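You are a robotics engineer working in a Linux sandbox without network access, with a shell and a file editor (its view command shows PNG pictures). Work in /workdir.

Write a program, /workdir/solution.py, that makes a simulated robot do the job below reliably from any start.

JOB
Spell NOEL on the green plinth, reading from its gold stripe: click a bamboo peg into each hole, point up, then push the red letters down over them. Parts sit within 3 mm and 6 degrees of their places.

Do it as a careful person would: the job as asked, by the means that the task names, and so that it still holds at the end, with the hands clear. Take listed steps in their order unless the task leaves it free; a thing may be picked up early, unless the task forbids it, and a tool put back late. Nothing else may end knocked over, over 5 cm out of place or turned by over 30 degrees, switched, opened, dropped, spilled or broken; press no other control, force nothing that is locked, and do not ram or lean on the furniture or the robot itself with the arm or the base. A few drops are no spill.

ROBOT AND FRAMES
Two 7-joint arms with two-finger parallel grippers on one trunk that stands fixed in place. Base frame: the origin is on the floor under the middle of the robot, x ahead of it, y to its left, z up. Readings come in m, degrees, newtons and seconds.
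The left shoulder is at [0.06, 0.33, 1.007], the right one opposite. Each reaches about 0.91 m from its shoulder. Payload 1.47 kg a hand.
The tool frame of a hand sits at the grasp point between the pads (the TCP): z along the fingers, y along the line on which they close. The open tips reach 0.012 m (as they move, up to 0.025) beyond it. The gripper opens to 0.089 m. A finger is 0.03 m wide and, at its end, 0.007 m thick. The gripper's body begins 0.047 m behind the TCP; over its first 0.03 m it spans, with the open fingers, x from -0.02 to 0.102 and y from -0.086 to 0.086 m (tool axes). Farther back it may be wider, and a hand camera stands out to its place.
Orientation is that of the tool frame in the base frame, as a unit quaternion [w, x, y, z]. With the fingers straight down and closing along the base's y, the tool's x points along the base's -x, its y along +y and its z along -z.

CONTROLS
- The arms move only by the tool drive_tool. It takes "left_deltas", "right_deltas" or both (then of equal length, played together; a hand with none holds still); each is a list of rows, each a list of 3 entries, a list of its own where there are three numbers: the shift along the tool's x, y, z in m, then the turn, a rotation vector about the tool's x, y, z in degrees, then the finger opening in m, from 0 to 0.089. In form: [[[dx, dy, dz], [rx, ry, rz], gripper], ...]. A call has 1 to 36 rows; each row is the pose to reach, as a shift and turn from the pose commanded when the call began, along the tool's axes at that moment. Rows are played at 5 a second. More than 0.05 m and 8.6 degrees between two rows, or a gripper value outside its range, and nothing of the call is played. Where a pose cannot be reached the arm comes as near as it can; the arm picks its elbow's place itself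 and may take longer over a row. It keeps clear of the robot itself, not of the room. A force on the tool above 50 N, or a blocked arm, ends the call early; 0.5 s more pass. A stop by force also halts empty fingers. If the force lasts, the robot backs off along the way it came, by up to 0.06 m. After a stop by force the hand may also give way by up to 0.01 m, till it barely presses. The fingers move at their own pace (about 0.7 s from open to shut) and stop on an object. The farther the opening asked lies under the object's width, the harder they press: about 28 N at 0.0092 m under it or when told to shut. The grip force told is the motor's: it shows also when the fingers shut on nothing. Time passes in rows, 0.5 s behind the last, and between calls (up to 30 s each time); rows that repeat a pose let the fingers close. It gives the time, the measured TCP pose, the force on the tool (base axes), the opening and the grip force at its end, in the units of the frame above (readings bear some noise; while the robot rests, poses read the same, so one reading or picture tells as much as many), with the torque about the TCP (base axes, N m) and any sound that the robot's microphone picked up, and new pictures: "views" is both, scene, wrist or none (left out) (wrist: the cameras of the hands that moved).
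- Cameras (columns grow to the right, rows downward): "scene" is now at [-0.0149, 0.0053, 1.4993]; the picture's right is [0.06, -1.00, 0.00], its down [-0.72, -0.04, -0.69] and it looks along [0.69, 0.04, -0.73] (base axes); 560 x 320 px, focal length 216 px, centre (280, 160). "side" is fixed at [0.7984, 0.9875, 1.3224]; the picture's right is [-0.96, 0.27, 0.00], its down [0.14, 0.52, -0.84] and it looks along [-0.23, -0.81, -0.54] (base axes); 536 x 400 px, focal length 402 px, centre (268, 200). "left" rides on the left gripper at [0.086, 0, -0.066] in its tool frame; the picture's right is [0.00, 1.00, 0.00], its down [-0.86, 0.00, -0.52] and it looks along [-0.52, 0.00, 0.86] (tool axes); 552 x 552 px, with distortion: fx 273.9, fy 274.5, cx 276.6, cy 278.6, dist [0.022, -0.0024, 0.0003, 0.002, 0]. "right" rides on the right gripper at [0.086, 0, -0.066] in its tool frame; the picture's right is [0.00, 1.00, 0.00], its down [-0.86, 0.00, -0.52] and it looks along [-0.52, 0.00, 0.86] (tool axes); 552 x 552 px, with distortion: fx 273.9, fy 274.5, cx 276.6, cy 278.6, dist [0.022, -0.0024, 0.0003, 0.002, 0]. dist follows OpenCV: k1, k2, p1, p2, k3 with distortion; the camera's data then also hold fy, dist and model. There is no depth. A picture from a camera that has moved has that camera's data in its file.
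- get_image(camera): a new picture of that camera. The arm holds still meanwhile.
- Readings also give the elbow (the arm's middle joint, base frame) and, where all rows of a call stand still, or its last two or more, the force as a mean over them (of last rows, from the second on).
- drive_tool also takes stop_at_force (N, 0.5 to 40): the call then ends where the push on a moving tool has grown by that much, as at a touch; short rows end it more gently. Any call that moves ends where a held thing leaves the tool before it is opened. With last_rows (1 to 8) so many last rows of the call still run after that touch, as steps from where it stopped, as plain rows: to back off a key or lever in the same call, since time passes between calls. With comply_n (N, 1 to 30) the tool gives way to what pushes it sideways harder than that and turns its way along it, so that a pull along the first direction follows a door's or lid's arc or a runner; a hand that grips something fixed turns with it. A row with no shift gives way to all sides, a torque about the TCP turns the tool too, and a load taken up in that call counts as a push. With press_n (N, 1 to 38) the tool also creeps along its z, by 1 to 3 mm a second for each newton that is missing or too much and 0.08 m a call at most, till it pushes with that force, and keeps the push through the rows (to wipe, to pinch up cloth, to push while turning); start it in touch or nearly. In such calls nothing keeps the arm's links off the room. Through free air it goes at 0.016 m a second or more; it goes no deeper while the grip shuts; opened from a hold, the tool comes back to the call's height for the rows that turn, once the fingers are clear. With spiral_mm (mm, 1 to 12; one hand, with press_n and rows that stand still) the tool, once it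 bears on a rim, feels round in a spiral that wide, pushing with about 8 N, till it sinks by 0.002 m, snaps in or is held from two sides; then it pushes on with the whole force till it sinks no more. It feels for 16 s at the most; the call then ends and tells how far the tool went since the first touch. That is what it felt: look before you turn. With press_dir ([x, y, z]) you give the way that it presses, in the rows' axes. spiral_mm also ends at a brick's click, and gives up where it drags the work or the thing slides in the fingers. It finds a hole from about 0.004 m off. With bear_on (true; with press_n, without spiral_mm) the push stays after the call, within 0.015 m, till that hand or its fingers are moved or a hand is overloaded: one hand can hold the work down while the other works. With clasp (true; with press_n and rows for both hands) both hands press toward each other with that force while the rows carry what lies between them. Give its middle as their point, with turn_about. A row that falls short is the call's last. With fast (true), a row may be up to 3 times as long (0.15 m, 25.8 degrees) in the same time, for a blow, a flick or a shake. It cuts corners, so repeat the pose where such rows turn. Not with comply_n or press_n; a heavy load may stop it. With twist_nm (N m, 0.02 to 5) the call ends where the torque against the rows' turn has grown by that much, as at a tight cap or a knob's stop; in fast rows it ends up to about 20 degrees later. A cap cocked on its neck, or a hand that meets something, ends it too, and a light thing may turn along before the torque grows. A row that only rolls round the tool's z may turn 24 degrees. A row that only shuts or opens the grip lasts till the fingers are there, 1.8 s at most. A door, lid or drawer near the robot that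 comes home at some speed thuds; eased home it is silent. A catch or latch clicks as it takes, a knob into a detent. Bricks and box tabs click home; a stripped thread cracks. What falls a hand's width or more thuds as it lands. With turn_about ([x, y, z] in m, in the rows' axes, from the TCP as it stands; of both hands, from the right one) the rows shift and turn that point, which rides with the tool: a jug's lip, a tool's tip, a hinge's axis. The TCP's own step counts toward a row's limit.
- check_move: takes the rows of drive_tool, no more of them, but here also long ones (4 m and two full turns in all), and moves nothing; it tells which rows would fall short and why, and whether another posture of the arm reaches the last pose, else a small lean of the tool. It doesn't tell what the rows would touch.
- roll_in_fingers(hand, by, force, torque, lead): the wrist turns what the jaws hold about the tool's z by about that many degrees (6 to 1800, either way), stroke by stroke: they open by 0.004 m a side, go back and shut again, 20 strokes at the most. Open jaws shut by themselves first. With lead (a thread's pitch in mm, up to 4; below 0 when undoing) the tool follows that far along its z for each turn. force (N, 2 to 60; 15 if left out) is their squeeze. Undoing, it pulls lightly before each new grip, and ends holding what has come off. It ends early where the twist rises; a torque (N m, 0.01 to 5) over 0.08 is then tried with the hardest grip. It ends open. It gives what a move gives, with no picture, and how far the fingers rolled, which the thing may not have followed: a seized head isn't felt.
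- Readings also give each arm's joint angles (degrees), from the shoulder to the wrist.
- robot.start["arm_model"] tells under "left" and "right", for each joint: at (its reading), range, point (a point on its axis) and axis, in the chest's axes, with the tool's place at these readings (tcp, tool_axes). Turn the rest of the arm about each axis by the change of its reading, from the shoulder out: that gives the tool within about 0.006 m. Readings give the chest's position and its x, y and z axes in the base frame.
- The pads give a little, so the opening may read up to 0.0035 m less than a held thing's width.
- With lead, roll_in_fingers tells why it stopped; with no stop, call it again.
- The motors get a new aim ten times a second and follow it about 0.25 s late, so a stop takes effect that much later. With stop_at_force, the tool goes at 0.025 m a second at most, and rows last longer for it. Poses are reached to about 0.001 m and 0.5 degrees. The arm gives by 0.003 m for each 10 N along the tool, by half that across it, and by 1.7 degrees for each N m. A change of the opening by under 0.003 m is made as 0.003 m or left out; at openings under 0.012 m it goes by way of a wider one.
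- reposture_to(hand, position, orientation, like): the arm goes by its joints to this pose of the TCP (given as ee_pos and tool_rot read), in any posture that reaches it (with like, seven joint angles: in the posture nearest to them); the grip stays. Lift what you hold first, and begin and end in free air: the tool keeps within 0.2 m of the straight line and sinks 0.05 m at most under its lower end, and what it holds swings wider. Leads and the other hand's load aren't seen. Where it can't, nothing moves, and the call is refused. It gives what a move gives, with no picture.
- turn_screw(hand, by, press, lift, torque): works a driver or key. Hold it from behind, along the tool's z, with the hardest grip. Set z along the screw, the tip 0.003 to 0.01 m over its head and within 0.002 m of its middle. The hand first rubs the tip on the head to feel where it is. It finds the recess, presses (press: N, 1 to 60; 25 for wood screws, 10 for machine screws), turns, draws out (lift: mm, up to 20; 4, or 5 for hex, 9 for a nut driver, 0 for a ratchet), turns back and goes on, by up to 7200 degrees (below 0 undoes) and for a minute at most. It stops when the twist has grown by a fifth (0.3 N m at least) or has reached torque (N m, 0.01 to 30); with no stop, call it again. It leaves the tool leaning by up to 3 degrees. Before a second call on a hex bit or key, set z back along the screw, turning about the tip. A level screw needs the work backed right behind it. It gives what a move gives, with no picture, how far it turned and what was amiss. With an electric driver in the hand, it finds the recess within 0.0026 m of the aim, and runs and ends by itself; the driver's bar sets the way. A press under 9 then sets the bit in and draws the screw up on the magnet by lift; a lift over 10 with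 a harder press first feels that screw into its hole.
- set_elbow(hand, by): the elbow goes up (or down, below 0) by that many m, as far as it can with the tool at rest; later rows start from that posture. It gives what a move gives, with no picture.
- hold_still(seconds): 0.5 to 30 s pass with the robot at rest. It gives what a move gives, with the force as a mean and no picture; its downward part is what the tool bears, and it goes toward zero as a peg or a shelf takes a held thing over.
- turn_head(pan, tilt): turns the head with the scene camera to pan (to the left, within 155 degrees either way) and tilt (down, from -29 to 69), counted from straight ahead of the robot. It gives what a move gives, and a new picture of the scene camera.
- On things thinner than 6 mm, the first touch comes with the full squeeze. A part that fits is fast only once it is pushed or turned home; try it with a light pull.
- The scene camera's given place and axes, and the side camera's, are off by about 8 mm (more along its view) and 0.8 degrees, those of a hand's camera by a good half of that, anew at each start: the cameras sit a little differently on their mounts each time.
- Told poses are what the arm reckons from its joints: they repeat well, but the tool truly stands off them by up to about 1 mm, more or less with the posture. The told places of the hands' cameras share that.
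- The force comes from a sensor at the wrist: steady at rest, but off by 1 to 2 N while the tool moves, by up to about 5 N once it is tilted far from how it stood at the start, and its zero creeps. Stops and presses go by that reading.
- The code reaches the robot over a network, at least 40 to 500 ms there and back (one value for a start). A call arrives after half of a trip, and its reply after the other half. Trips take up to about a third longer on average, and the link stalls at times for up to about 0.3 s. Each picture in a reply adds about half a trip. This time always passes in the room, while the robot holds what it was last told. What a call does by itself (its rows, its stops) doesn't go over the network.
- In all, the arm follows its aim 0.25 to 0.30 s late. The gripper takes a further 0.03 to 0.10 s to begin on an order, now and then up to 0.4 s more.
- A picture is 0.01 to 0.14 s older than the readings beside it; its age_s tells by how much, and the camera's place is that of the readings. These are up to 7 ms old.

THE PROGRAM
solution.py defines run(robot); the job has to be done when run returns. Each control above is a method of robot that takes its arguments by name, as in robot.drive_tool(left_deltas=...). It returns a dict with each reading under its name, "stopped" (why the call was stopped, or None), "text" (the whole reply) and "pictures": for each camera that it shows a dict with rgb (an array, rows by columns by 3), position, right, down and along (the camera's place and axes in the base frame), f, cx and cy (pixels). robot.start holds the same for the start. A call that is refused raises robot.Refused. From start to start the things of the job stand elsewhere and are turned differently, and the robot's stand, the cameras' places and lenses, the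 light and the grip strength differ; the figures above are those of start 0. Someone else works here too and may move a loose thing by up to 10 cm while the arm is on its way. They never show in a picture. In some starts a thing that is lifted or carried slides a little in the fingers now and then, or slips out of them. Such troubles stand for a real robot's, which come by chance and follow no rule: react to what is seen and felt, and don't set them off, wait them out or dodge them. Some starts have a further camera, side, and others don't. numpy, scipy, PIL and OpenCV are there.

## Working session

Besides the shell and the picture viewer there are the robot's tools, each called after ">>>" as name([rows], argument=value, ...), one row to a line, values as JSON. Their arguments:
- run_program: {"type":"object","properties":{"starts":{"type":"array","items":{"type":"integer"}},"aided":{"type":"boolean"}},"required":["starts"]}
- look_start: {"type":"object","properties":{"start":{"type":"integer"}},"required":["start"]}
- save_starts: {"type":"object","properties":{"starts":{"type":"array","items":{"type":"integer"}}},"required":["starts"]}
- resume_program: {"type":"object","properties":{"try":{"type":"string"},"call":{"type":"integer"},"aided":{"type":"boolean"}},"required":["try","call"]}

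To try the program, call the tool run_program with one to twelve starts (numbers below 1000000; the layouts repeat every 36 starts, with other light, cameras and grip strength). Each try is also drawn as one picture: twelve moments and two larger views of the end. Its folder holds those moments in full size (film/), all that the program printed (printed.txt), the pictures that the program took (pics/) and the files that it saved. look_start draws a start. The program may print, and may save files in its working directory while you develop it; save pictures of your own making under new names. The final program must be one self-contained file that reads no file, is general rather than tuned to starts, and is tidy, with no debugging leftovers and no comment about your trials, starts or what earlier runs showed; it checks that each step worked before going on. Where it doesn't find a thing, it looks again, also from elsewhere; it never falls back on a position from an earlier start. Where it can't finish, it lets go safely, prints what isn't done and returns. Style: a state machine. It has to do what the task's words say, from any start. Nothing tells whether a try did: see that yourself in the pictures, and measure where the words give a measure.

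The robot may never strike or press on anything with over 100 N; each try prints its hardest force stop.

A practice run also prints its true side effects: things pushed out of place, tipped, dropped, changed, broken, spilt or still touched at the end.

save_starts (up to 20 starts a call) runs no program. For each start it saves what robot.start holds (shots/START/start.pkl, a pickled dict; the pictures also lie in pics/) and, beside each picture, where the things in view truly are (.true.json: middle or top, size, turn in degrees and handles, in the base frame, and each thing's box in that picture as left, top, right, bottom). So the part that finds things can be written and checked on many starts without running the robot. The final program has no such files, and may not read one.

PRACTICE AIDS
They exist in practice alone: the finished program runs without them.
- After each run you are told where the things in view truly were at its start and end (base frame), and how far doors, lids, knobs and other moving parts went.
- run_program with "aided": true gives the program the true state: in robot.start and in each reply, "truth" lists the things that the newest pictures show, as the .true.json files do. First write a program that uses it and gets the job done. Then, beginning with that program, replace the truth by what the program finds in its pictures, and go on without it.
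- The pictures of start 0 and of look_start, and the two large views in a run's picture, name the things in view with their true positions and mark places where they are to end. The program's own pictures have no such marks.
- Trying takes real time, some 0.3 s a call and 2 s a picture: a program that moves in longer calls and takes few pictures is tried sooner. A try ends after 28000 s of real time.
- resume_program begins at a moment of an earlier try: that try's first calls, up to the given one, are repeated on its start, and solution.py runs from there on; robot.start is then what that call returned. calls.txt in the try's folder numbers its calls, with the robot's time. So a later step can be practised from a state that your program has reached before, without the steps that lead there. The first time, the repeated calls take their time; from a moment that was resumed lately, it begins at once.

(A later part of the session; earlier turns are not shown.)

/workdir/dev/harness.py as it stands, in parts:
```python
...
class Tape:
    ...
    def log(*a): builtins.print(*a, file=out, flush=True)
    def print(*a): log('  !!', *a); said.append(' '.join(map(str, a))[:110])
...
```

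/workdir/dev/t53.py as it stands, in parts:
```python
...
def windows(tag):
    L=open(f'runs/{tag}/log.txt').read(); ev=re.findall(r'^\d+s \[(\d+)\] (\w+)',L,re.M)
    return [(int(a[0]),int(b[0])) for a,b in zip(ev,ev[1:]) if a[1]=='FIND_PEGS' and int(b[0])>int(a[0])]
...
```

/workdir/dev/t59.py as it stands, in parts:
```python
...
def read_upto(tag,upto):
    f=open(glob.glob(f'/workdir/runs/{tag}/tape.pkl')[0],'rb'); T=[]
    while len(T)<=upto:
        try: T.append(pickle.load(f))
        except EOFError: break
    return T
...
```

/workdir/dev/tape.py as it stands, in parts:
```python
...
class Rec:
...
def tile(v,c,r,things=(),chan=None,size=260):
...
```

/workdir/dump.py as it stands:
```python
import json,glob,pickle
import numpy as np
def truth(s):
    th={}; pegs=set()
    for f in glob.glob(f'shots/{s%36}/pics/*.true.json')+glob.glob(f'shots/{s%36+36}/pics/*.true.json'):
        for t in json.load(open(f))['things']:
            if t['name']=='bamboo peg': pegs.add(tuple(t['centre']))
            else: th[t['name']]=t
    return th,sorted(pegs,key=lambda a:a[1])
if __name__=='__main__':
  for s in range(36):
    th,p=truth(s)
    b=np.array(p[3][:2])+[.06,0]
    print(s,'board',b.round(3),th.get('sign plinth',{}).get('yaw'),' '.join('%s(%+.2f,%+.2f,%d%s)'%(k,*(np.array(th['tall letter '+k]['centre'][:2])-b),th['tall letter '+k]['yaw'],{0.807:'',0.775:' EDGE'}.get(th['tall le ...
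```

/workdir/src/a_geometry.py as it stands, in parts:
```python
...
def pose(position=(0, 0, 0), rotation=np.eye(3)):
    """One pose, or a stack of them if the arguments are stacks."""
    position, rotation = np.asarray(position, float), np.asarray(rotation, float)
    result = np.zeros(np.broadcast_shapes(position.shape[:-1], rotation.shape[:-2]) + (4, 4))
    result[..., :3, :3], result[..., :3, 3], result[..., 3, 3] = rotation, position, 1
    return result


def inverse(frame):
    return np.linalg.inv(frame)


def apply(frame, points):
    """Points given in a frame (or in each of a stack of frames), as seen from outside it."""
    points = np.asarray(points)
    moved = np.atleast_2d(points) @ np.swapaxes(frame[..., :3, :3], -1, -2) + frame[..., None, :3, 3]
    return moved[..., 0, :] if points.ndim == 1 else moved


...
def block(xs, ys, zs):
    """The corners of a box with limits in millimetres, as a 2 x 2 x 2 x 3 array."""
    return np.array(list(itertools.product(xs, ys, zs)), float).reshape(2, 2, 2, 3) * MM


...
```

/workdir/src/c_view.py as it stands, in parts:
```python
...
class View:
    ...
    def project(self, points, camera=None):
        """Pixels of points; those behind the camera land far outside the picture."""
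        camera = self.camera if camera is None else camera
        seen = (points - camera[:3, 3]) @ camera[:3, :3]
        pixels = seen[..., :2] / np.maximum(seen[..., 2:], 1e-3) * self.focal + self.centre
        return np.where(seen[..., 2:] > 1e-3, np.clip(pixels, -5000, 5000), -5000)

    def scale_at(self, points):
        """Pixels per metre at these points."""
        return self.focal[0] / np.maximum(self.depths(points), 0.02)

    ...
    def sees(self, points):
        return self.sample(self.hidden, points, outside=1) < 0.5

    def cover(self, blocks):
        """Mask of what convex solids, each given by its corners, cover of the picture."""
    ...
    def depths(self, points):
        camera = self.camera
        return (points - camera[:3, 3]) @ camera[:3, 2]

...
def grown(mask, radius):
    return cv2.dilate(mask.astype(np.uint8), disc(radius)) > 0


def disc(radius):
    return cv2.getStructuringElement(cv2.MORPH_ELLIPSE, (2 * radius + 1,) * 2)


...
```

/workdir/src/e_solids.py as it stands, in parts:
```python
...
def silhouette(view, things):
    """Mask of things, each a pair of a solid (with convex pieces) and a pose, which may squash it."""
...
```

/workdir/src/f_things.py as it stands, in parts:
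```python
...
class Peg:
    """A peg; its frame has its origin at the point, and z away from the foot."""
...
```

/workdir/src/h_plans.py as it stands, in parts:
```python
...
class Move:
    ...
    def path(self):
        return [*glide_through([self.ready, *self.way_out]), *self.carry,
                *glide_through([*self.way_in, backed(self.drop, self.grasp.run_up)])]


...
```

```bash
cd /workdir; for s in 1 2 3 4 7 8 9 14 16 17 20 28; do echo == $s; grep -E '!!|loose|MOVE|FIND_PEGS' runs/035_start$s/log.txt | grep -v -E 'MOVE peg .* from \[-?[0-9]+\.0, (-120|-?0)\.0' | awk '/FIND_PEGS/{n++; next} {if(n) printf "(%d finds) ", n; n=0; print}' | sed -E 's/ +/ /g; s/lean [0-9]+ rows.*//; s/the [NOEL] is not on its pegs;?//g' | uniq | cut -c1-150 | head -16; done
```

```text
== 1
 !! FORCED DROP peg
 !! CARRY: forced drop
(7 finds) loose [-94.0, -40.6, 13.9] heading 77 err [-0.1, -0.4, 0.7] tilt 0/0
 MOVE peg left 29/-155 > 29/-138 from [-94.0, -40.6, 13.9] to [-98.0, 0.0, 26.0] 
 !! FORCED DROP peg
 !! CARRY: forced drop
(13 finds) !! Not done: no peg is clicked into hole 7;    .
== 2
 !! FORCED DROP peg
 !! CARRY: forced drop
(2 finds) loose [-104.6, -42.6, 14.0] heading 126 err [0.4, 0.1, 0.2] tilt 0/0
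 MOVE peg left 30/-136 > 30/-145 from [-104.6, -42.6, 14.0] to [-98.0, 0.0, 26.0] 
 !! GRIP: the left hand did not get there (stopped in row 6 (left hand): the force on the tool changed by as much as was asked; the commanded pose now
(2 finds) loose [-105.0, -42.5, 14.1] heading -174 err [0.5, 0.6, 0.3] tilt 0/0
 MOVE peg left 14/24 > 15/23 from [-105.0, -42.5, 14.1] to [-98.0, 0.0, 26.0] 
 !! FORCED DROP peg
 !! CARRY: forced drop
(2 finds) loose [24.9, -42.9, 14.2] heading 87 err [-0.1, -0.3, 0.4] tilt 0/0
 MOVE peg right 30/129 > 30/123 from [24.9, -42.9, 14.2] to [21.0, 0.0, 26.0] 
 MOVE peg right 14/-29 > 15/-27 from [24.5, -42.4, 14.1] to [21.0, 0.0, 26.0] 
 !! The peg has slid far in the fingers.
(2 finds) loose [320.9, -35.3, 14.1] heading 158 err [-0.8, -0.3, 0.3] tilt 0/0
 MOVE peg right 14/-10 > 15/-20 from [320.9, -35.3, 14.1] to [101.0, 0.0, 26.0] 
 MOVE peg right 0/-8 > 0/-17 from [320.0, -34.8, 14.1] to [142.0, 0.0, 26.0] 
== 3
 !! FORCED DROP peg
 !! CARRY: forced drop
(6 finds) loose [-101.7, -40.2, 14.1] heading 127 err [1.2, 1.1, 1.6] tilt 0/0
 MOVE peg right 30/127 > 29/131 from [-101.7, -40.2, 14.1] to [-98.0, 0.0, 26.0] 
 !! FORCED DROP peg
 !! CARRY: forced drop
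(2 finds) loose [32.3, -34.1, 14.0] heading 166 err [1.0, -0.9, 1.4] tilt 0/0
 MOVE peg left W 15/-144 > 15/-141 from [32.3, -34.1, 14.0] to [240.0, -125.0, 14.0] 
 MOVE peg left 15/-139 > 14/-139 from [239.6, -125.2, 14.0] to [142.0, 0.0, 26.0] 
 !! Not done:    .
== 4
 !! FORCED DROP peg
 !! CARRY: forced drop
(5 finds) loose [-92.5, -42.1, 14.1] heading 37 err [1.7, 0.7, 0.8] tilt 0/0
 MOVE peg left 30/2 > 29/19 from [-92.5, -42.1, 14.1] to [-98.0, 0.0, 26.0] 
 !! The peg is not where it was.
(5 finds) loose [-92.6, -42.0, 14.2] heading -105 err [1.7, 0.9, 1.0] tilt 0/0
 MOVE peg left 29/0 > 29/19 from [-92.6, -42.0, 14.2] to [-98.0, 0.0, 26.0] 
 !! The peg is not where it was.
(5 finds) loose [-92.6, -42.1, 14.0] heading -30 err [1.6, 0.9, 0.8] tilt 0/0
 MOVE peg left 30/10 > 29/19 from [-92.6, -42.1, 14.0] to [-98.0, 0.0, 26.0] 
 !! The peg is not where it was.
(5 finds) loose [-92.6, -42.0, 14.1] heading 145 err [1.8, 0.8, 0.9] tilt 0/0
 MOVE peg left 29/13 > 29/19 from [-92.6, -42.0, 14.1] to [-98.0, 0.0, 26.0] 
 !! The peg is not where it was.
(13 finds) !! FORCED DROP peg
 !! CARRY: forced drop
== 7
 !! FORCED DROP peg
 !! CARRY: forced drop
(7 finds) loose [85.6, -242.4, 2.0] heading -84 err [-122.6, -4.7, -11.8] tilt 0/0
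 MOVE peg right 15/141 > 15/141 from [85.6, -242.4, 2.0] to [101.0, 0.0, 26.0] 
 !! The peg is not where it was.
(3 finds) loose [-97.1, -35.9, 14.2] heading -99 err [0.2, 1.8, 0.4] tilt 0/0
 MOVE peg left W 15/-159 > 15/-135 from [-97.1, -35.9, 14.2] to [240.0, -125.0, 14.0] 
 MOVE peg left 14/-136 > 15/-137 from [240.1, -124.3, 14.0] to [101.0, 0.0, 26.0] 
 !! FORCED DROP peg
 !! CARRY: forced drop
(5 finds) loose [-106.9, -37.2, 14.4] heading -57 err [0.8, 1.5, 0.5] tilt 0/0
 MOVE peg left W 14/-156 > 15/-135 from [-106.9, -37.2, 14.4] to [240.0, -125.0, 14.0] 
 MOVE peg left 14/-137 > 15/-150 from [240.2, -125.0, 14.0] to [142.0, -0.0, 26.0] 
 MOVE peg left 14/-144 > 15/-150 from [240.2, -124.5, 14.0] to [142.0, -0.0, 26.0] 
 !! Not done:    .
== 8
 !! FORCED DROP peg
 !! CARRY: forced drop
(13 finds) !! FORCED DROP peg
 !! CARRY: forced drop
 !! Not done: no peg is clicked into hole 6; no peg is clicked into hole 7;    .
== 9
 !! FORCED DROP peg
 !! CARRY: forced drop
(11 finds) loose [-104.9, -41.2, 13.8] heading -5 err [0.8, 1.1, 0.6] tilt 0/0
 MOVE peg left W 14/-134 > 15/-101 from [-104.9, -41.2, 13.8] to [-320.0, -35.0, 14.0] 
 MOVE peg left 15/-100 > 15/-97 from [-318.3, -34.3, 14.0] to [-98.0, 0.0, 26.0] 
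 !! FORCED DROP peg
 !! CARRY: forced drop
(2 finds) loose [30.0, -38.8, 13.9] heading 141 err [1.3, -0.8, 0.8] tilt 0/0
 MOVE peg left W 15/-128 > 15/-101 from [30.0, -38.8, 13.9] to [-320.0, -35.0, 14.0] 
 MOVE peg left 15/-102 > 15/-118 from [-318.0, -34.7, 14.0] to [21.0, 0.0, 26.0] 
 !! Not done:    .
== 14
 !! FORCED DROP peg
 !! CARRY: forced drop
(2 finds) loose [-98.6, -40.6, 13.9] heading 147 err [0.0, -1.5, 1.3] tilt 0/0
 MOVE peg left 30/-143 > 29/-145 from [-98.6, -40.6, 13.9] to [-98.0, 0.0, 26.0] 
 !! FORCED DROP peg
 !! CARRY: forced drop
(6 finds) loose [14.9, -39.8, 14.0] heading 84 err [-1.1, 2.0, 1.4] tilt 0/0
 MOVE peg right W 15/129 > 15/134 from [14.9, -39.8, 14.0] to [240.0, -125.0, 14.0] 
 MOVE peg right 15/133 > 15/127 from [238.6, -125.7, 14.0] to [142.0, 0.0, 26.0] 
 !! Not done:    .
== 16
 !! FORCED DROP peg
 !! CARRY: forced drop
(8 finds) !! GRIP: the fingers shut to 0 mm
(11 finds) loose [-83.2, -40.7, 14.2] heading -19 err [-0.0, -0.0, -0.1] tilt 0/0
 MOVE peg left 30/9 > 29/59 from [-83.2, -40.7, 14.2] to [-98.0, 0.0, 26.0] 
 !! The peg is not where it was.
(8 finds) !! GRIP: the fingers shut to 0 mm
(7 finds) loose [-83.9, -39.9, 14.5] heading 126 err [0.7, 0.6, 0.2] tilt 0/0
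 MOVE peg left 29/10 > 29/59 from [-83.9, -39.9, 14.5] to [-98.0, 0.0, 26.0] 
 !! The peg is not where it was.
(11 finds) loose [-83.1, -40.4, 14.3] heading -16 err [0.2, -0.1, -0.0] tilt 0/0
 MOVE peg left 30/6 > 29/59 from [-83.1, -40.4, 14.3] to [-98.0, 0.0, 26.0] 
 !! The peg is not where it was.
(7 finds) loose [-83.3, -39.9, 14.1] heading -174 err [0.8, 0.0, -0.2] tilt 0/0
 MOVE peg left 29/4 > 29/59 from [-83.3, -39.9, 14.1] to [-98.0, 0.0, 26.0] 
 !! The peg is not where it was.
== 17
 !! FORCED DROP peg
 !! CARRY: forced drop
(12 finds) loose [-105.2, -41.1, 14.2] heading -115 err [1.5, 0.7, 0.4] tilt 0/0
 MOVE peg right 30/133 > 29/131 from [-105.2, -41.1, 14.2] to [-98.0, 0.0, 26.0] 
 !! FORCED DROP peg
 !! CARRY: forced drop
(2 finds) loose [40.6, -40.8, 14.2] heading 132 err [0.1, -0.1, 0.4] tilt 0/0
 MOVE peg right 30/143 > 29/143 from [40.6, -40.8, 14.2] to [53.0, 0.0, 26.0] 
 !! Not done:    .
== 20
 !! FORCED DROP peg
 !! CARRY: forced drop
(4 finds) loose [-98.2, -37.0, 13.8] heading 164 err [-0.1, -1.8, 0.9] tilt 0/0
 MOVE peg right W 15/119 > 15/66 from [-98.2, -37.0, 13.8] to [320.0, 10.0, 14.0] 
 MOVE peg right 15/68 > 15/64 from [318.1, 11.2, 14.0] to [142.0, -0.0, 26.0] 
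 !! FORCED DROP peg
 !! CARRY: forced drop
(3 finds) loose [-97.4, -42.1, 14.0] heading 170 err [-0.2, -1.7, 1.2] tilt 0/0
 MOVE peg left 30/-149 > 29/-150 from [-97.4, -42.1, 14.0] to [-98.0, -0.0, 26.0] 
 !! Not done:    .
== 28
 !! FORCED DROP peg
 !! CARRY: forced drop
(2 finds) loose [-89.8, -36.9, 14.2] heading -178 err [0.6, 1.4, -0.8] tilt 0/0
 MOVE peg left W 15/-158 > 15/-138 from [-89.8, -36.9, 14.2] to [-280.0, 10.0, 14.0] 
 MOVE peg left 14/-136 > 15/-135 from [-281.6, 10.5, 14.0] to [-98.0, -0.0, 26.0] 
 !! FORCED DROP peg
 !! CARRY: forced drop
(10 finds) loose [43.0, -38.8, 14.4] heading 146 err [1.7, -1.3, -0.7] tilt 0/0
 MOVE peg right W 15/117 > 15/118 from [43.0, -38.8, 14.4] to [240.0, -125.0, 14.0] 
 MOVE peg left W 15/-132 > 15/-138 from [43.9, -38.0, 14.4] to [-280.0, 10.0, 14.0] 
 MOVE peg left 14/-137 > 15/-140 from [-281.2, 10.1, 14.0] to [21.0, -0.0, 26.0] 
 MOVE peg left 15/-145 > 15/-140 from [-281.3, 10.0, 14.0] to [21.0, -0.0, 26.0] 
 !! Not done:    .
```

```bash
cd /workdir; cat src/c_view.py src/e_solids.py; cat dev/t59.py dev/tape.py dev/lib.py
```

```text
# ---------------------------------------------------------------------------- pictures

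class View:
    """An undistorted picture with its camera, and what the robot hides of it."""

    def __init__(self, picture, arms, carrier=None):
        self.carrier = carrier
        self.told = pose(picture['position'], Rotation.from_matrix(
            np.array([picture['right'], picture['down'], picture['along']]).T).as_matrix())
        self.focal = np.array([picture['f'], picture.get('fy', picture['f'])])
        self.centre = np.array([picture['cx'], picture['cy']]) - 0.5
        rgb = np.ascontiguousarray(picture['rgb'])
        if 'dist' in picture:
            matrix = np.vstack([np.c_[np.diag(self.focal), self.centre], Z])
            maps = cv2.initUndistortRectifyMap(matrix, np.array(picture['dist']), None, matrix,
                                               rgb.shape[1::-1], cv2.CV_32FC1)
            rgb = cv2.remap(rgb, *maps, cv2.INTER_CUBIC, borderMode=cv2.BORDER_REPLICATE)
        self.rgb = cv2.GaussianBlur(rgb.astype(np.float32), (0, 0), 0.7)
        self.shape = rgb.shape[:2]
        self.arms = [(arm is carrier, arm.tool, arm.width, arm.links) for arm in arms]

    @property
    def camera(self):
        return self.told @ self.carrier.mount_error if self.carrier else self.told

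    def project(self, points, camera=None):
        """Pixels of points; those behind the camera land far outside the picture."""
        camera = self.camera if camera is None else camera
        seen = (points - camera[:3, 3]) @ camera[:3, :3]
        pixels = seen[..., :2] / np.maximum(seen[..., 2:], 1e-3) * self.focal + self.centre
        return np.where(seen[..., 2:] > 1e-3, np.clip(pixels, -5000, 5000), -5000)

    def scale_at(self, points):
        """Pixels per metre at these points."""
        return self.focal[0] / np.maximum(self.depths(points), 0.02)

    def on_level(self, pixels, height):
        """Where the rays of pixels meet a level plane."""
        camera = self.camera
        rays = np.c_[(pixels - self.centre) / self.focal, np.ones(len(pixels))] @ camera[:3, :3].T
        return camera[:3, 3] + rays * ((height - camera[2, 3]) / np.minimum(rays[:, 2:], -1e-3))

    def sample(self, image, points, outside=0.0):
        """Values of an image of this view's size at the pixels of points."""
        return sample(np.asarray(image, np.float32), self.project(points), outside)

    def sees(self, points):
        return self.sample(self.hidden, points, outside=1) < 0.5

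    def cover(self, blocks):
        """Mask of what convex solids, each given by its corners, cover of the picture."""
        mask = np.zeros(self.shape, np.uint8)
        for corners in blocks:
            points = skin(corners, 0.04)
            points = points[self.depths(points) > 0.015]
            if len(points) > 2:
                cv2.fillConvexPoly(mask, cv2.convexHull(np.rint(self.project(points)).astype(np.int32)), 1)
        return mask

    def recalibrated(self):
        for name in ('hidden', 'red', 'bamboo', 'pale'):
            self.__dict__.pop(name, None)

    def depths(self, points):
        camera = self.camera
        return (points - camera[:3, 3]) @ camera[:3, 2]

    def hidden(self):
        mask = np.zeros(self.shape, np.uint8)
        for own, tool, width, links in self.arms:
            parts = finger_blocks(width) + ([] if own else HAND_BODY)
            mask |= cv2.dilate(self.cover([apply(tool, part) for part in parts]), disc(7 if own else 3))
            if own:
                mask[-110:] = 1
                continue
            for start, end in itertools.pairwise(links[:4]):
                for point in np.linspace(start, end, 12):
                    if self.scale_at(point) < self.focal[0] / 0.08:
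                        cv2.circle(mask, np.rint(self.project(point)).astype(int).tolist(),
                                   int(0.075 * self.scale_at(point)), 1, -1)
        return mask > 0

    def green(self):
        red, green, blue = np.moveaxis(self.rgb, 2, 0)
        return (green > 1.25 * red + 2) & (green > 1.05 * blue)

    def wood(self):
        red, green, blue = np.moveaxis(self.rgb, 2, 0)
        return (red > 1.03 * green) & (red < 1.8 * green) & (green > 1.14 * blue) & (red > 25)

    def yellow(self):
        """Yellowness, the same in light and shadow: white < table < board < bamboo < gold."""
        return np.log((self.rgb[..., :2].min(2).clip(0) + 4) / (self.rgb[..., 2].clip(0) + 4))

    @property
    def warmth(self):
        """Red against green: bamboo < board < rack, each of them more so in shadow."""
        return np.log((self.rgb[..., 0].clip(0) + 4) / (self.rgb[..., 1].clip(0) + 4))

    def red(self):
        """From 1 on the letters' red to -1 on other colours, and 0 where the picture can't tell."""
        red, others = self.rgb[..., 0], self.rgb[..., 1:].max(2)
        redness = np.clip((red - 1.9 * others - 4) / (0.3 * red + 4), -1, 1)
        doubt = np.where(self.hidden, 0, np.where(grown(self.green, 1), 0.3, 1))
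        return np.where(redness < 0, redness * doubt, redness).astype(np.float32)

    def bamboo(self):
        """The same for the colour of the pegs."""
        over_board = self.yellow - self.carrier.board_yellow
        gold = grown(cv2.blur(over_board, (3, 3)) > 0.42, 2)
        straw = over_board - np.clip(self.warmth - self.carrier.board_warmth, -0.02, 0.12)
        likeness = cv2.morphologyEx(np.clip((straw - 0.06) / 0.03, -1, 1), cv2.MORPH_CLOSE, disc(2))
        unsure = gold | (likeness < 0) & (self.hidden | grown(self.red > 0, 1))
        return np.where(unsure, 0, likeness).astype(np.float32)

    def pale(self):
        """The same for white, grey and black, which belong to neither the table nor the kit."""
        pale = (self.yellow < self.carrier.board_yellow - 0.2) & ~self.green
        return np.where(self.hidden | grown(self.red > 0, 1), 0, 2 * pale - 1).astype(np.float32)


def grown(mask, radius):
    return cv2.dilate(mask.astype(np.uint8), disc(radius)) > 0


def disc(radius):
    return cv2.getStructuringElement(cv2.MORPH_ELLIPSE, (2 * radius + 1,) * 2)


def sample(image, pixels, outside=0.0):
    """Interpolated values of a float32 image at an array of pixels of any shape."""
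    flat = pixels.reshape(-1, 2).astype(np.float32)
    padded = np.pad(flat, ((0, -len(flat) % 256 if len(flat) else 256), (0, 0))).reshape(-1, 256, 2)
    values = cv2.remap(image, padded, None, cv2.INTER_LINEAR, borderValue=(outside,) * 3)
    return values.reshape(-1, *image.shape[2:])[:len(flat)].reshape(pixels.shape[:-1] + image.shape[2:])


def level_grid(xs, ys, height):
    return np.stack(np.broadcast_arrays(xs[:, None], ys[None], height), -1)


# ---------------------------------------------------------------------------- fitting solids to pictures

def silhouette(view, things):
    """Mask of things, each a pair of a solid (with convex pieces) and a pose, which may squash it."""
    mask = np.zeros(view.shape, np.uint8)
    for solid, frame in things:
        for piece in solid.pieces:
            corners = apply(frame, piece)
            if view.depths(corners).min() > 0.01:
                hull = cv2.convexHull(np.rint(view.project(corners) * 16).astype(np.int32))
                cv2.fillConvexPoly(mask, hull, 1, shift=4)
    return mask


def outline(view, solid, frame):
    """Points along the outlines of a solid's pieces, and the outward normals in the picture."""
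    points, normals = [np.zeros((0, 3))], [np.zeros((0, 2))]
    for piece in solid.pieces:
        corners = apply(frame, piece)
        if view.depths(corners).min() > 0.01:
            pixels = view.project(corners)
            first = cv2.convexHull(pixels.astype(np.float32), returnPoints=False)[:, 0]
            second = np.roll(first, -1)
            edges = corners[second] - corners[first]
            counts = np.ceil(np.linalg.norm(edges, axis=1) / (5 * solid.grain)).astype(int)
            edge = np.repeat(np.arange(len(counts)), counts)
            share = (np.arange(len(edge)) - (np.cumsum(counts) - counts)[edge] + 0.5) / counts[edge]
            points.append(corners[first][edge] + share[:, None] * edges[edge])
            normals.append(unit((pixels[second] - pixels[first])[edge, ::-1] * [1, -1]))
    return np.vstack(points), np.vstack(normals)


def stiffness(lengths, angles, axes=np.eye(3)):
    """For a pose that may give by these lengths along, and these angles about, three axes."""
    basis = np.kron(np.eye(2), axes)
    return basis @ np.diag(np.r_[lengths, np.radians(angles)] ** -2.0) @ basis.T


FAST = stiffness((0.05 * MM,) * 3, (0.05,) * 3)
UPRIGHT = stiffness((2 * MM, 2 * MM, 6 * MM), (0.5,) * 3)
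AT_REST = stiffness((0.02, 0.02, 0.5 * MM), (0.3, 0.3, 20))
ANYHOW = stiffness((0.02, 0.02, 0.02), (20, 20, 20))


class Evidence:
    """What some views show of one colour, apart from what other known things explain."""

    def __init__(self, views, colour, others=()):
        self.views, self.images = views, []
        for view in views:
            image = getattr(view, colour)
            self.images.append(np.where(grown(silhouette(view, others), 2), np.minimum(image, 0), image))

    def compare(self, solid, frame):
        """Areas over all views: the silhouette on the colour, off it, and the colour right beside it."""
        totals = np.zeros(3)
        for view, image in zip(self.views, self.images):
            mask = silhouette(view, [(solid, frame)])
            left, top, width, height = cv2.boundingRect(mask)
            if width:
                scale = view.scale_at(frame[:3, 3])
                near, far = (min(round(size * solid.grain * scale + 1), 40) for size in (1, 5))
                window = np.s_[max(top - far, 0):top + height + far, max(left - far, 0):left + width + far]
                mask, part = mask[window], image[window]
                inner, beside = cv2.erode(mask, disc(near)), grown(mask, far) & ~grown(mask, near)
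                totals += np.array([(part.clip(0) * mask).sum(), -(part.clip(None, 0) * inner).sum(),
                                    (part.clip(0) * beside).sum()]) / max(scale, 700) ** 2
        return totals

    def gain(self, solid, frame):
        return self.compare(solid, frame) @ [1, -2, -1]

    def misfit(self, solid, frame):
        """The share of the silhouettes that is wrong; None if too little of them is in sight."""
        on, off, beside = self.compare(solid, frame)
        return (off + beside) / (on + off) if on + off > solid.least_area else None

    def fits(self, solid, frame, tolerance):
        misfit = self.misfit(solid, frame)
        return misfit is not None and misfit < tolerance

    def edge_equations(self, solid, frame, reach):
        """How far the silhouettes' edges are from the colour's edges, and how a move changes that."""
        slopes, gaps = [], []
        for view, image in zip(self.views, self.images):
            points, normals = outline(view, solid, frame)
            pixels, scales, rows = view.project(points), view.scale_at(points), np.arange(len(points))
            steps = np.linspace(-1, 1, 25) * np.maximum(reach * scales, 3)[:, None]
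            profiles = sample(image, pixels[:, None] + steps[..., None] * normals[:, None])
            last = np.cumsum(profiles - 0.3 * np.linspace(-1, 1, 25), axis=1).argmax(1).clip(0, 23)
            inside, outside = profiles[rows, last], profiles[rows, last + 1]
            across = steps[rows, last] + np.clip(inside / (inside - outside + 1e-6), -1, 2) * steps[:, 13]
            edge = pixels + across[:, None] * normals
            own = silhouette(view, [(solid, frame)]).astype(np.float32)
            good = ((sample(own, pixels + 2 * normals) < 0.3) & (sample(image, edge - 2 * normals) > 0.5)
                    & (sample(image, edge + 2 * normals) < -0.1))
            ahead = -((pixels - view.centre) * normals).sum(1, keepdims=True) / view.focal[0]
            pushes = np.hstack([normals, ahead]) @ view.camera[:3, :3].T
            weights = good / np.hypot(0.7 / scales, solid.grain / 2) / 3
            slopes.append(np.hstack([pushes, np.cross(points - frame[:3, 3], pushes)]) * weights[:, None])
            gaps.append(across / scales * weights)
        return np.vstack(slopes), np.concatenate(gaps)

    def refine(self, solid, frame, hold, reaches=(9, 7, 5, 3, 2)):
        """Move a pose until its silhouettes fit; a stiffness holds it to where it began."""
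        moved = np.zeros(6)
        for reach in reaches:
            slopes, gaps = self.edge_equations(solid, frame, reach * solid.grain)
            step = np.zeros(6)
            for _ in range(3):
                trust = slopes.T / (1 + ((gaps - slopes @ step) / (0.22 * reach)) ** 2)
                step = np.linalg.solve(trust @ slopes + hold, trust @ gaps - hold @ moved)
            moved += step
            frame = pose(frame[:3, 3] + step[:3], nudge(step)[:3, :3] @ frame[:3, :3])
        return frame

    def best(self, solid, guesses, hold):
        """The best of several refined guesses."""
        fits = [self.refine(solid, guess, hold, (9, 9, 7, 5, 3, 2)) for guess in guesses]
        return max(fits, key=lambda frame: self.gain(solid, frame))

    def carve(self, points, slack):
        """Indices of the points that no view shows off the colour, and how many show them on it."""
        kept, votes = np.arange(len(points)), np.zeros(len(points))
        for view, image in zip(self.views, self.images):
            seen = view.sample(cv2.dilate(image, disc(slack)), points[kept])
            kept, votes = kept[seen > -0.5], (votes + (seen > 0.5))[seen > -0.5]
        return kept, votes


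from tape import *
import tape
def read_upto(tag,upto):
    f=open(glob.glob(f'/workdir/runs/{tag}/tape.pkl')[0],'rb'); T=[]
    while len(T)<=upto:
        try: T.append(pickle.load(f))
        except EOFError: break
    return T
if __name__=='__main__':
    tag=sys.argv[1]; ns=list(map(int,sys.argv[2:])); tape.read=lambda t:read_upto(t,max(ns))
    R=Rec(tag); ims=[]
    for n in ns:
        n=max(k for k in R.V if k<=n); v=R.V[n]; im=np.ascontiguousarray(v.rgb[...,::-1].clip(0,255).astype(np.uint8)); im[v.hidden]=im[v.hidden]*.6+[80,0,0]
        for k in LETTERS:
            f=R.letter(v,k)
            if f is not None:
                for piece in k.pieces:
                    p=v.project(apply(f,piece)); cv2.polylines(im,[cv2.convexHull(np.rint(p*16).astype(np.int32))],True,(255,255,0),1,cv2.LINE_AA,4)
        cv2.putText(im,str(n),(3,14),0,.5,(255,255,255),1); ims.append(im)
    cv2.imwrite('/tmp/a.png',np.vstack([np.hstack((ims+[ims[0]*0]*2)[i:i+min(3,len(ims))]) for i in range(0,len(ims),3)]))
from lib import *
def read(tag):
    f=open(glob.glob(f'/workdir/runs/{tag}/tape.pkl')[0],'rb'); T=[]
    while True:
        try: T.append(pickle.load(f))
        except EOFError: return T
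class Rec:
    def __init__(s,tag,upto=10**6):
        s.T=read(tag); rd=dict(s.T[0][2]); s.arms=[Arm(None,rd,h) for h in('left','right')]; s.V={}; s.rd=rd
        for n,(name,args,r) in enumerate(s.T[:upto+1]):
            if isinstance(r,dict) and name!='check_move': rd.update(r)
            if name=='get_image':
                a=s.arms[args['camera']=='right']; v=View(r['pictures'][a.side],s.arms,a); v.truth=r.get('truth',[]); v.n=n; v.tools=[x.tool for x in s.arms]; v.widths=[x.width for x in s.arms]; s.V[n]=v
        s.TP=true_plinth(int(tag.split('start')[1])); V=list(s.V.values())[:12]
        s.S=[(v,*m[:2]) for v in V if (m:=match_holes(v,s.TP))]; s.P,s.res=calibrate(s.S,s.TP,s.arms); [v.recalibrated() for v in V]
    def letter(s,v,k):
        for t in v.truth:
            if t['name']=='tall letter '+k.name.lower(): return pose(t['centre'],rot(Z,t['yaw']))
def tile(v,c,r,things=(),chan=None,size=260):
    im,M=crop(v,c,r,size)
    if chan:
        a=cv2.warpAffine(getattr(v,chan),M,(size,size)); im=cv2.cvtColor((128+120*a).astype(np.uint8),cv2.COLOR_GRAY2BGR)
    for k,f,col in things:
        for piece in k.pieces:
            p=v.project(apply(f,piece))@M[:,:2].T+M[:,2]; cv2.polylines(im,[cv2.convexHull(np.rint(p*16).astype(np.int32))],True,col,1,cv2.LINE_AA,4)
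    cv2.putText(im,str(getattr(v,'n','')),(3,14),0,.5,(255,255,255),1); return im
import glob,sys,os,pickle,time
sys.path.insert(0,'/workdir'); sys.path.insert(0,'/workdir/dev')
for _f in sorted(glob.glob('/workdir/src/*.py')): exec(compile(open(_f).read(),_f,'exec'))
from view import mont
os.chdir('/workdir')
from dump import truth
def start(s): return pickle.load(open(f'/workdir/shots/{s}/start.pkl','rb'))
def true_plinth(s):
    th,p=truth(s); return pose([p[3][0]+.12,p[3][1],.776],rot(Z,-90))
def load(tag):
    d=pickle.load(open(glob.glob(f'runs/{tag}*/shots.pkl')[0],'rb')); V=[]
    arms=None
    for s in d['shots']:
        if arms is None:
            rd=dict(s['rd']); arms={h:Arm(None,rd,h) for h in('left','right')}
            for h in arms: arms[h].mount_error=d['mounts'][h]
        rd.update(s['rd']); v=View(s['pic'],list(arms.values()),arms.get(s['cam'])); v.tag=s['tag']; V.append(v)
    return d,V
SETS=['012_start0']+['013_start%d'%s for s in(46,49,57,58,61,68)]
def crop(v,c,r=.08,size=220,gamma=.7):
    p=v.project(np.array(c)); k=size/2/(r*v.scale_at(np.array(c)))
    M=np.array([[k,0,size/2-k*p[0]],[0,k,size/2-k*p[1]]])
    im=cv2.warpAffine(v.rgb,M,(size,size),flags=cv2.INTER_CUBIC); return (255*(im.clip(0,255)/255)**gamma)[:,:,::-1].astype(np.uint8).copy(),M
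```

```bash
cd /workdir/dev; cat > t69.py <<'EOF'
# crops round the loose peg in the search views of a run: t69.py TAG first_call count
from t59 import *
tag,first,count=sys.argv[1],int(sys.argv[2]),int(sys.argv[3])
tape.read=lambda t:read_upto(t,first+count*6)
R=Rec(tag); ims=[];ch=[]; c=None
for n,v in R.V.items():
    if n<first: continue
    for t in v.truth:
        if t['name']=='bamboo peg':
            l=apply(inverse(R.P),np.array(t['centre']))
            if abs(l[1])>.004 and abs(l[1]+.12)>.004: c=np.array(t['centre'])
    if c is not None and len(ims)<count and v.sees(c[None]).all():
        ims.append(np.vstack([tile(v,c,.035,size=170),tile(v,c,.035,chan='bamboo',size=170)]))
ims+=[ims[0]*0]*9
cv2.imwrite(sys.argv[4] if len(sys.argv)>4 else '/tmp/a.png',np.hstack(ims[:count]))
EOF
for s in 4 8 16 1; do grep -A2 'CARRY: forced' ../runs/035_start$s/log.txt | grep RECOVER; done
```

```text
151s [84] RECOVER
898s [424] RECOVER
140s [84] RECOVER
422s [214] RECOVER
158s [85] RECOVER
136s [76] RECOVER
392s [211] RECOVER
```

```bash
cd /workdir/dev; python3 t69.py 035_start4 84 9 /tmp/a1.png; python3 t69.py 035_start8 84 9 /tmp/a2.png; python3 t69.py 035_start16 85 9 /tmp/a3.png;  python3 t69.py 035_start1 211 9 /tmp/a4.png; python3 -c "
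import cv2,numpy as np
cv2.imwrite('/tmp/a.png',np.vstack([cv2.imread(f'/tmp/a{i}.png') for i in (1,2,3,4)]))"
```

```text
(no output)
```

View /tmp/a.png

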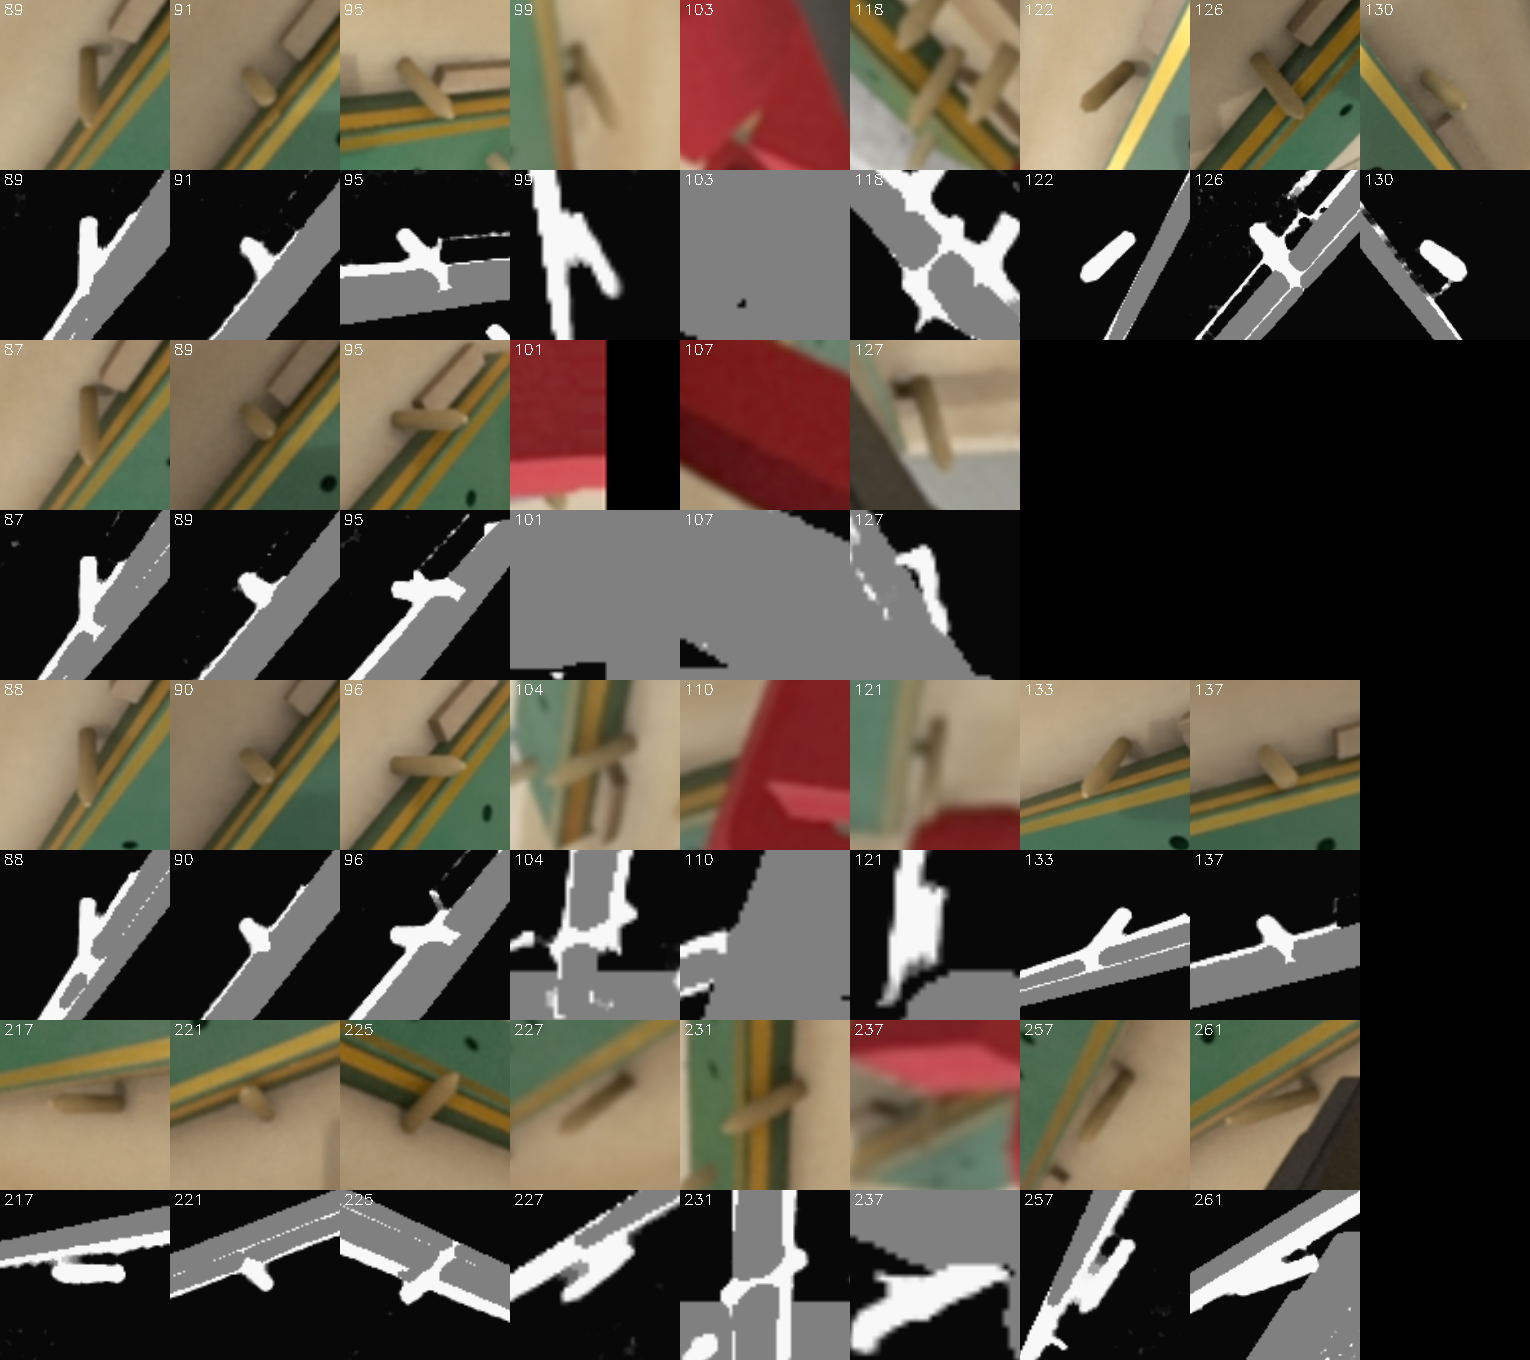

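```bash
cd /workdir/dev; cat > t70.py <<'EOF'
# colours of pegs against those of the plinth's wall
from t59 import *
import pickle
D=[]
for tag in sys.argv[1:]:
    tape.read=lambda t:read_upto(t,330)
    R=Rec(tag); last={}
    for n,v in R.V.items():
        pegs=[t for t in v.truth if t['name']=='bamboo peg']
        lo=[t for t in pegs if t['tilt']<3 and abs(apply(inverse(R.P),np.array(t['centre']))[1]+.04)<.01]
        if not lo: continue
        c=np.array(lo[0]['centre'])
        if not v.sees(c[None]).all() or v.depths(c)>.35: continue
        peg=Peg(pose(c+Z*.019)); allp=[(Peg(None),pose(np.array(t['centre'])+Z*.019)) for t in pegs]
        m=cv2.erode(silhouette(v,[(peg,peg.frame)]),disc(2))>0
        wall=v.cover([apply(R.P,block((-175,175),(-31,-15),(-24,0)))]); wall=grown(wall,4)&~grown(silhouette(v,allp),5)&~v.hidden&~grown(v.red>0,3)
        near=np.zeros(v.shape,np.uint8); cv2.circle(near,tuple(map(int,v.project(c))),int(.05*v.scale_at(c)),1,-1)
        y=v.yellow-v.carrier.board_yellow; w=v.warmth-v.carrier.board_warmth
        f=wall&(v.bamboo>0.5)&(near>0)
        m&=~grown(v.red>0,2)
        D.append((np.c_[y[m],w[m]],np.c_[y[f],w[f]]))
P=np.vstack([d[0] for d in D]); F=np.vstack([d[1] for d in D]); print(len(D),len(P),len(F))
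q=[1,5,25,50,75,95,99]
print('peg y',np.percentile(P[:,0],q).round(2),'w',np.percentile(P[:,1],q).round(2))
print('fringe y',np.percentile(F[:,0],q).round(2),'w',np.percentile(F[:,1],q).round(2))
H=lambda A:np.histogram2d(A[:,1],A[:,0],[np.linspace(-.6,.3,91),np.linspace(-.1,.6,71)])[0][::-1]
a,b=H(P),H(F); im=np.dstack([0*a,np.log1p(a)/np.log1p(a.max()),np.log1p(b)/np.log1p(b.max())])*255
cv2.imwrite('/tmp/a.png',cv2.resize(im,None,fx=6,fy=6,interpolation=0))
EOF
python3 t70.py 035_start4 035_start8 035_start16 035_start1 035_start17 035_start9 035_start28
```

```text
131 43810 60326
peg y [-0.38  0.05  0.21  0.26  0.3   0.38  0.56] w [-0.52  0.    0.06  0.09  0.1   0.14  0.16]
fringe y [-0.3  -0.18  0.07  0.14  0.21  0.34  0.4 ] w [-0.58 -0.47 -0.28 -0.12 -0.02  0.11  0.15][ WARN:0@18.860] global loadsave.cpp:1063 imwrite_ Unsupported depth image for selected encoder is fallbacked to CV_8U.
```

View /tmp/a.png

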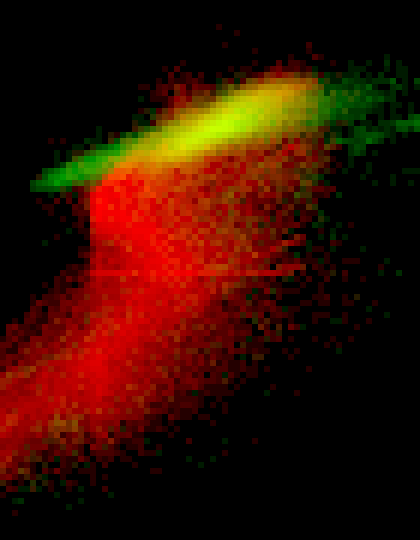

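```bash
cd /workdir; for d in runs/0[23]*; do [ -f $d/tape.pkl ] && n=$(grep -c FIND_PEGS $d/log.txt) && echo -n "$(basename $d):$n "; done; echo; df -h /workdir | tail -1; du -sh runs; free -g | head -2; cat src/d_plinth.py | sed -n 60,106p
```

```text
020_start0:58 020_start1:4 020_start11:124 020_start12:4 020_start2:6 020_start21:13 020_start3:13 020_start31:4 020_start33:104 020_start34:24 020_start5:6 020_start9:6 021_start0:1 021_start1:1 022_start1:1 022_start12:1 022_start2:1 022_start9:1 023_start2:8 023_start21:3 024_start31:2 024_start34:4 025_start0:15 025_start1:2 025_start11:4 025_start15:4 025_start16:6 025_start2:2 025_start3:13 025_start33:2 025_start6:2 025_start7:4 025_start9:2 026_start0:4 026_start1:2 026_start11:4 026_start15:2 026_start21:2 026_start24:2 026_start3:4 026_start31:2 026_start34:4 026_start5:3 026_start7:2 026_start9:2 029_start13:2 029_start21:15 029_start34:4 030_start6:2 031_start11:11 031_start18:2 032_start13:4 032_start33:4 035_start1:20 035_start14:8 035_start16:56 035_start17:14 035_start2:8 035_start20:7 035_start28:12 035_start3:8 035_start4:33 035_start7:15 035_start8:13 035_start9:13 
/dev/vda        252G   19G   63G  24% /
17G	runs
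               total        used        free      shared  buff/cache   available
Mem:               3           0           2           0           0           3
                continue
            middle = a - unit(b - a) * stretch * HOLES[i, 0]
            gaps = np.linalg.norm(middle + HOLES[:, None, :1] * stretch * unit(b - a) - spots, axis=2)
            hit = gaps.min(1) < 4 * MM
            score = (1 - gaps.min(1)[hit] / 0.01).sum() - 4 * abs(stretch - 1) \
                - 5 * np.linalg.norm(middle - near[:3, 3])
            if score > best:
                camera = view.camera[:3, 3]
                plinth = pose(camera + (middle - camera) / stretch, rot(Z, heading_of(b - a)))
                front, back = (view.sample(view.yellow, apply(plinth, HOLES + side * Y)) for side in (-0.025, 0.025))
                if (front - back).mean() > 0.1:
                    best, match = score, (np.flatnonzero(hit), pixels[gaps.argmin(1)[hit]], plinth)
    return match


def calibrate(sightings, plinth, arms):
    """Fit the plinth's pose and the mounts of the hand cameras to sightings of the holes.

    Each picture may also have been taken a little off the pose that its arm reckoned.
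    """
    spread = np.r_[np.tile([0.004, 0.004, 0.008, 0.007, 0.007, 0.007], len(arms)),
                   np.tile([0.0005] * 3 + [0.001] * 3, len(sightings))]

    def unpack(values):
        errors = [nudge(six) for six in values[4:].reshape(-1, 6)]
        return plinth @ nudge([*values[:3], 0, 0, values[3]]), dict(zip(arms, errors)), errors[len(arms):]

    def misses(values):
        frame, mounts, strays = unpack(values)
        gaps = [view.project(apply(frame, HOLES[numbers]), view.told @ mounts[view.carrier] @ stray) - pixels
                for (view, numbers, pixels), stray in zip(sightings, strays)]
        return np.r_[np.vstack(gaps).ravel() / 0.25, values[4:] / spread]

    fit = least_squares(misses, np.zeros(4 + len(spread)), x_scale=0.005)
    fit = least_squares(misses, fit.x, x_scale=0.005, loss='soft_l1', f_scale=3, max_nfev=8)
    frame, mounts, _ = unpack(fit.x)
    board = apply(frame, level_grid(np.arange(-0.3, 0.3, 0.01), np.array([-0.16, -0.08, -0.06]), BOARD))
    for arm in arms:
        arm.mount_error = mounts[arm]
        arm.board_yellow, arm.board_warmth = np.median(np.vstack(
            [view.sample(np.dstack([view.yellow, view.warmth]), board)[view.sample(view.wood, board) > 0.9]
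             for view, _, _ in sightings if view.carrier is arm]), 0)
    for view, _, _ in sightings:
        view.recalibrated()
    return frame, 0.25 * np.median(np.abs(fit.fun[:-len(spread)]))
```

```bash
cd /workdir/dev; mkdir -p /workdir/eps; cat > t71.py <<'EOF'
# cut peg search episodes out of the tapes
from t59 import *
import re,copy
for d in sorted(glob.glob('/workdir/runs/0[23]*')):
    tag=os.path.basename(d)
    if tag<'025' or not os.path.exists(d+'/tape.pkl') or tag[:3] in('033','034'): continue
    st=[(int(m[1]),m[2]) for l in open(d+'/log.txt') if (m:=re.match(r'\d+s \[(\d+)\] (\w+)',l))]
    eps=[];cur=[]
    for n,s in st:
        if s=='FIND_PEGS': cur.append(n)
        elif s!='CHOOSE' and cur: eps.append(cur); cur=[]
    eps=[e[:6] for e in eps if len(e)>1][:2]
    if not eps: continue
    tape.read=lambda t:read_upto(t,max(e[-1] for e in eps)+1)
    R=Rec(tag)
    for e in eps:
        V=[v for n,v in R.V.items() if e[0]<n<=e[-1]]; pegs=[]
        for v in V:
            for t in v.truth:
                if t['name']=='bamboo peg' and all(np.linalg.norm(np.subtract(t['centre'],p['centre']))>.004 for p in pegs): pegs.append(t)
        out=[]
        for v in V:
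            w=copy.copy(v); w.__dict__={k:x for k,x in v.__dict__.items() if k not in('hidden','red','bamboo','pale','green','wood','yellow')}; w.rgb=np.float16(v.rgb); out.append(w)
        for a in R.arms: a.readings={}
        pickle.dump(dict(P=R.P,V=out,pegs=pegs,rounds=e),open(f'/workdir/eps/{tag}_{e[0]}.pkl','wb'))
    print(tag,[len(e) for e in eps],flush=True)
EOF
sed -i 's/^for _f in sorted.*/&\nfor _n in list(globals()):\n    if isinstance(globals()[_n],type) and globals()[_n].__module__=="lib": pass/' /dev/null; timeout 575 python3 t71.py 2>&1 | tail -50 | tr '\n' ' '; du -sh /workdir/eps
```

```text
025_start0 [2, 6] 025_start1 [2] 025_start11 [2, 2] 025_start15 [2, 2] 025_start16 [2, 2] 025_start2 [2] 025_start3 [6] 025_start33 [2] 025_start6 [2] 025_start7 [2, 2] 025_start9 [2] 026_start0 [4] 026_start1 [2] 026_start11 [2, 2] 026_start15 [2] 026_start21 [2] 026_start24 [2] 026_start3 [2, 2] 026_start31 [2] 026_start34 [2, 2] 026_start5 [3] 026_start7 [2] 026_start9 [2] 029_start13 [2] 029_start21 [2, 2] 029_start34 [2, 2] 030_start6 [2] 031_start11 [6] 031_start18 [2] 032_start13 [2, 2] 032_start33 [2, 2] 035_start1 [6, 6] 035_start14 [2, 6] 035_start16 [6, 6] 035_start17 [6, 2] 035_start2 [2, 2] 035_start20 [4, 3] 035_start28 [2, 6] 035_start3 [6, 2] 035_start4 [5, 5] 035_start7 [6, 3] 035_start8 [6] 035_start9 [6, 2] 708M	/workdir/epssed: couldn't edit /dev/null: not a regular file
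```

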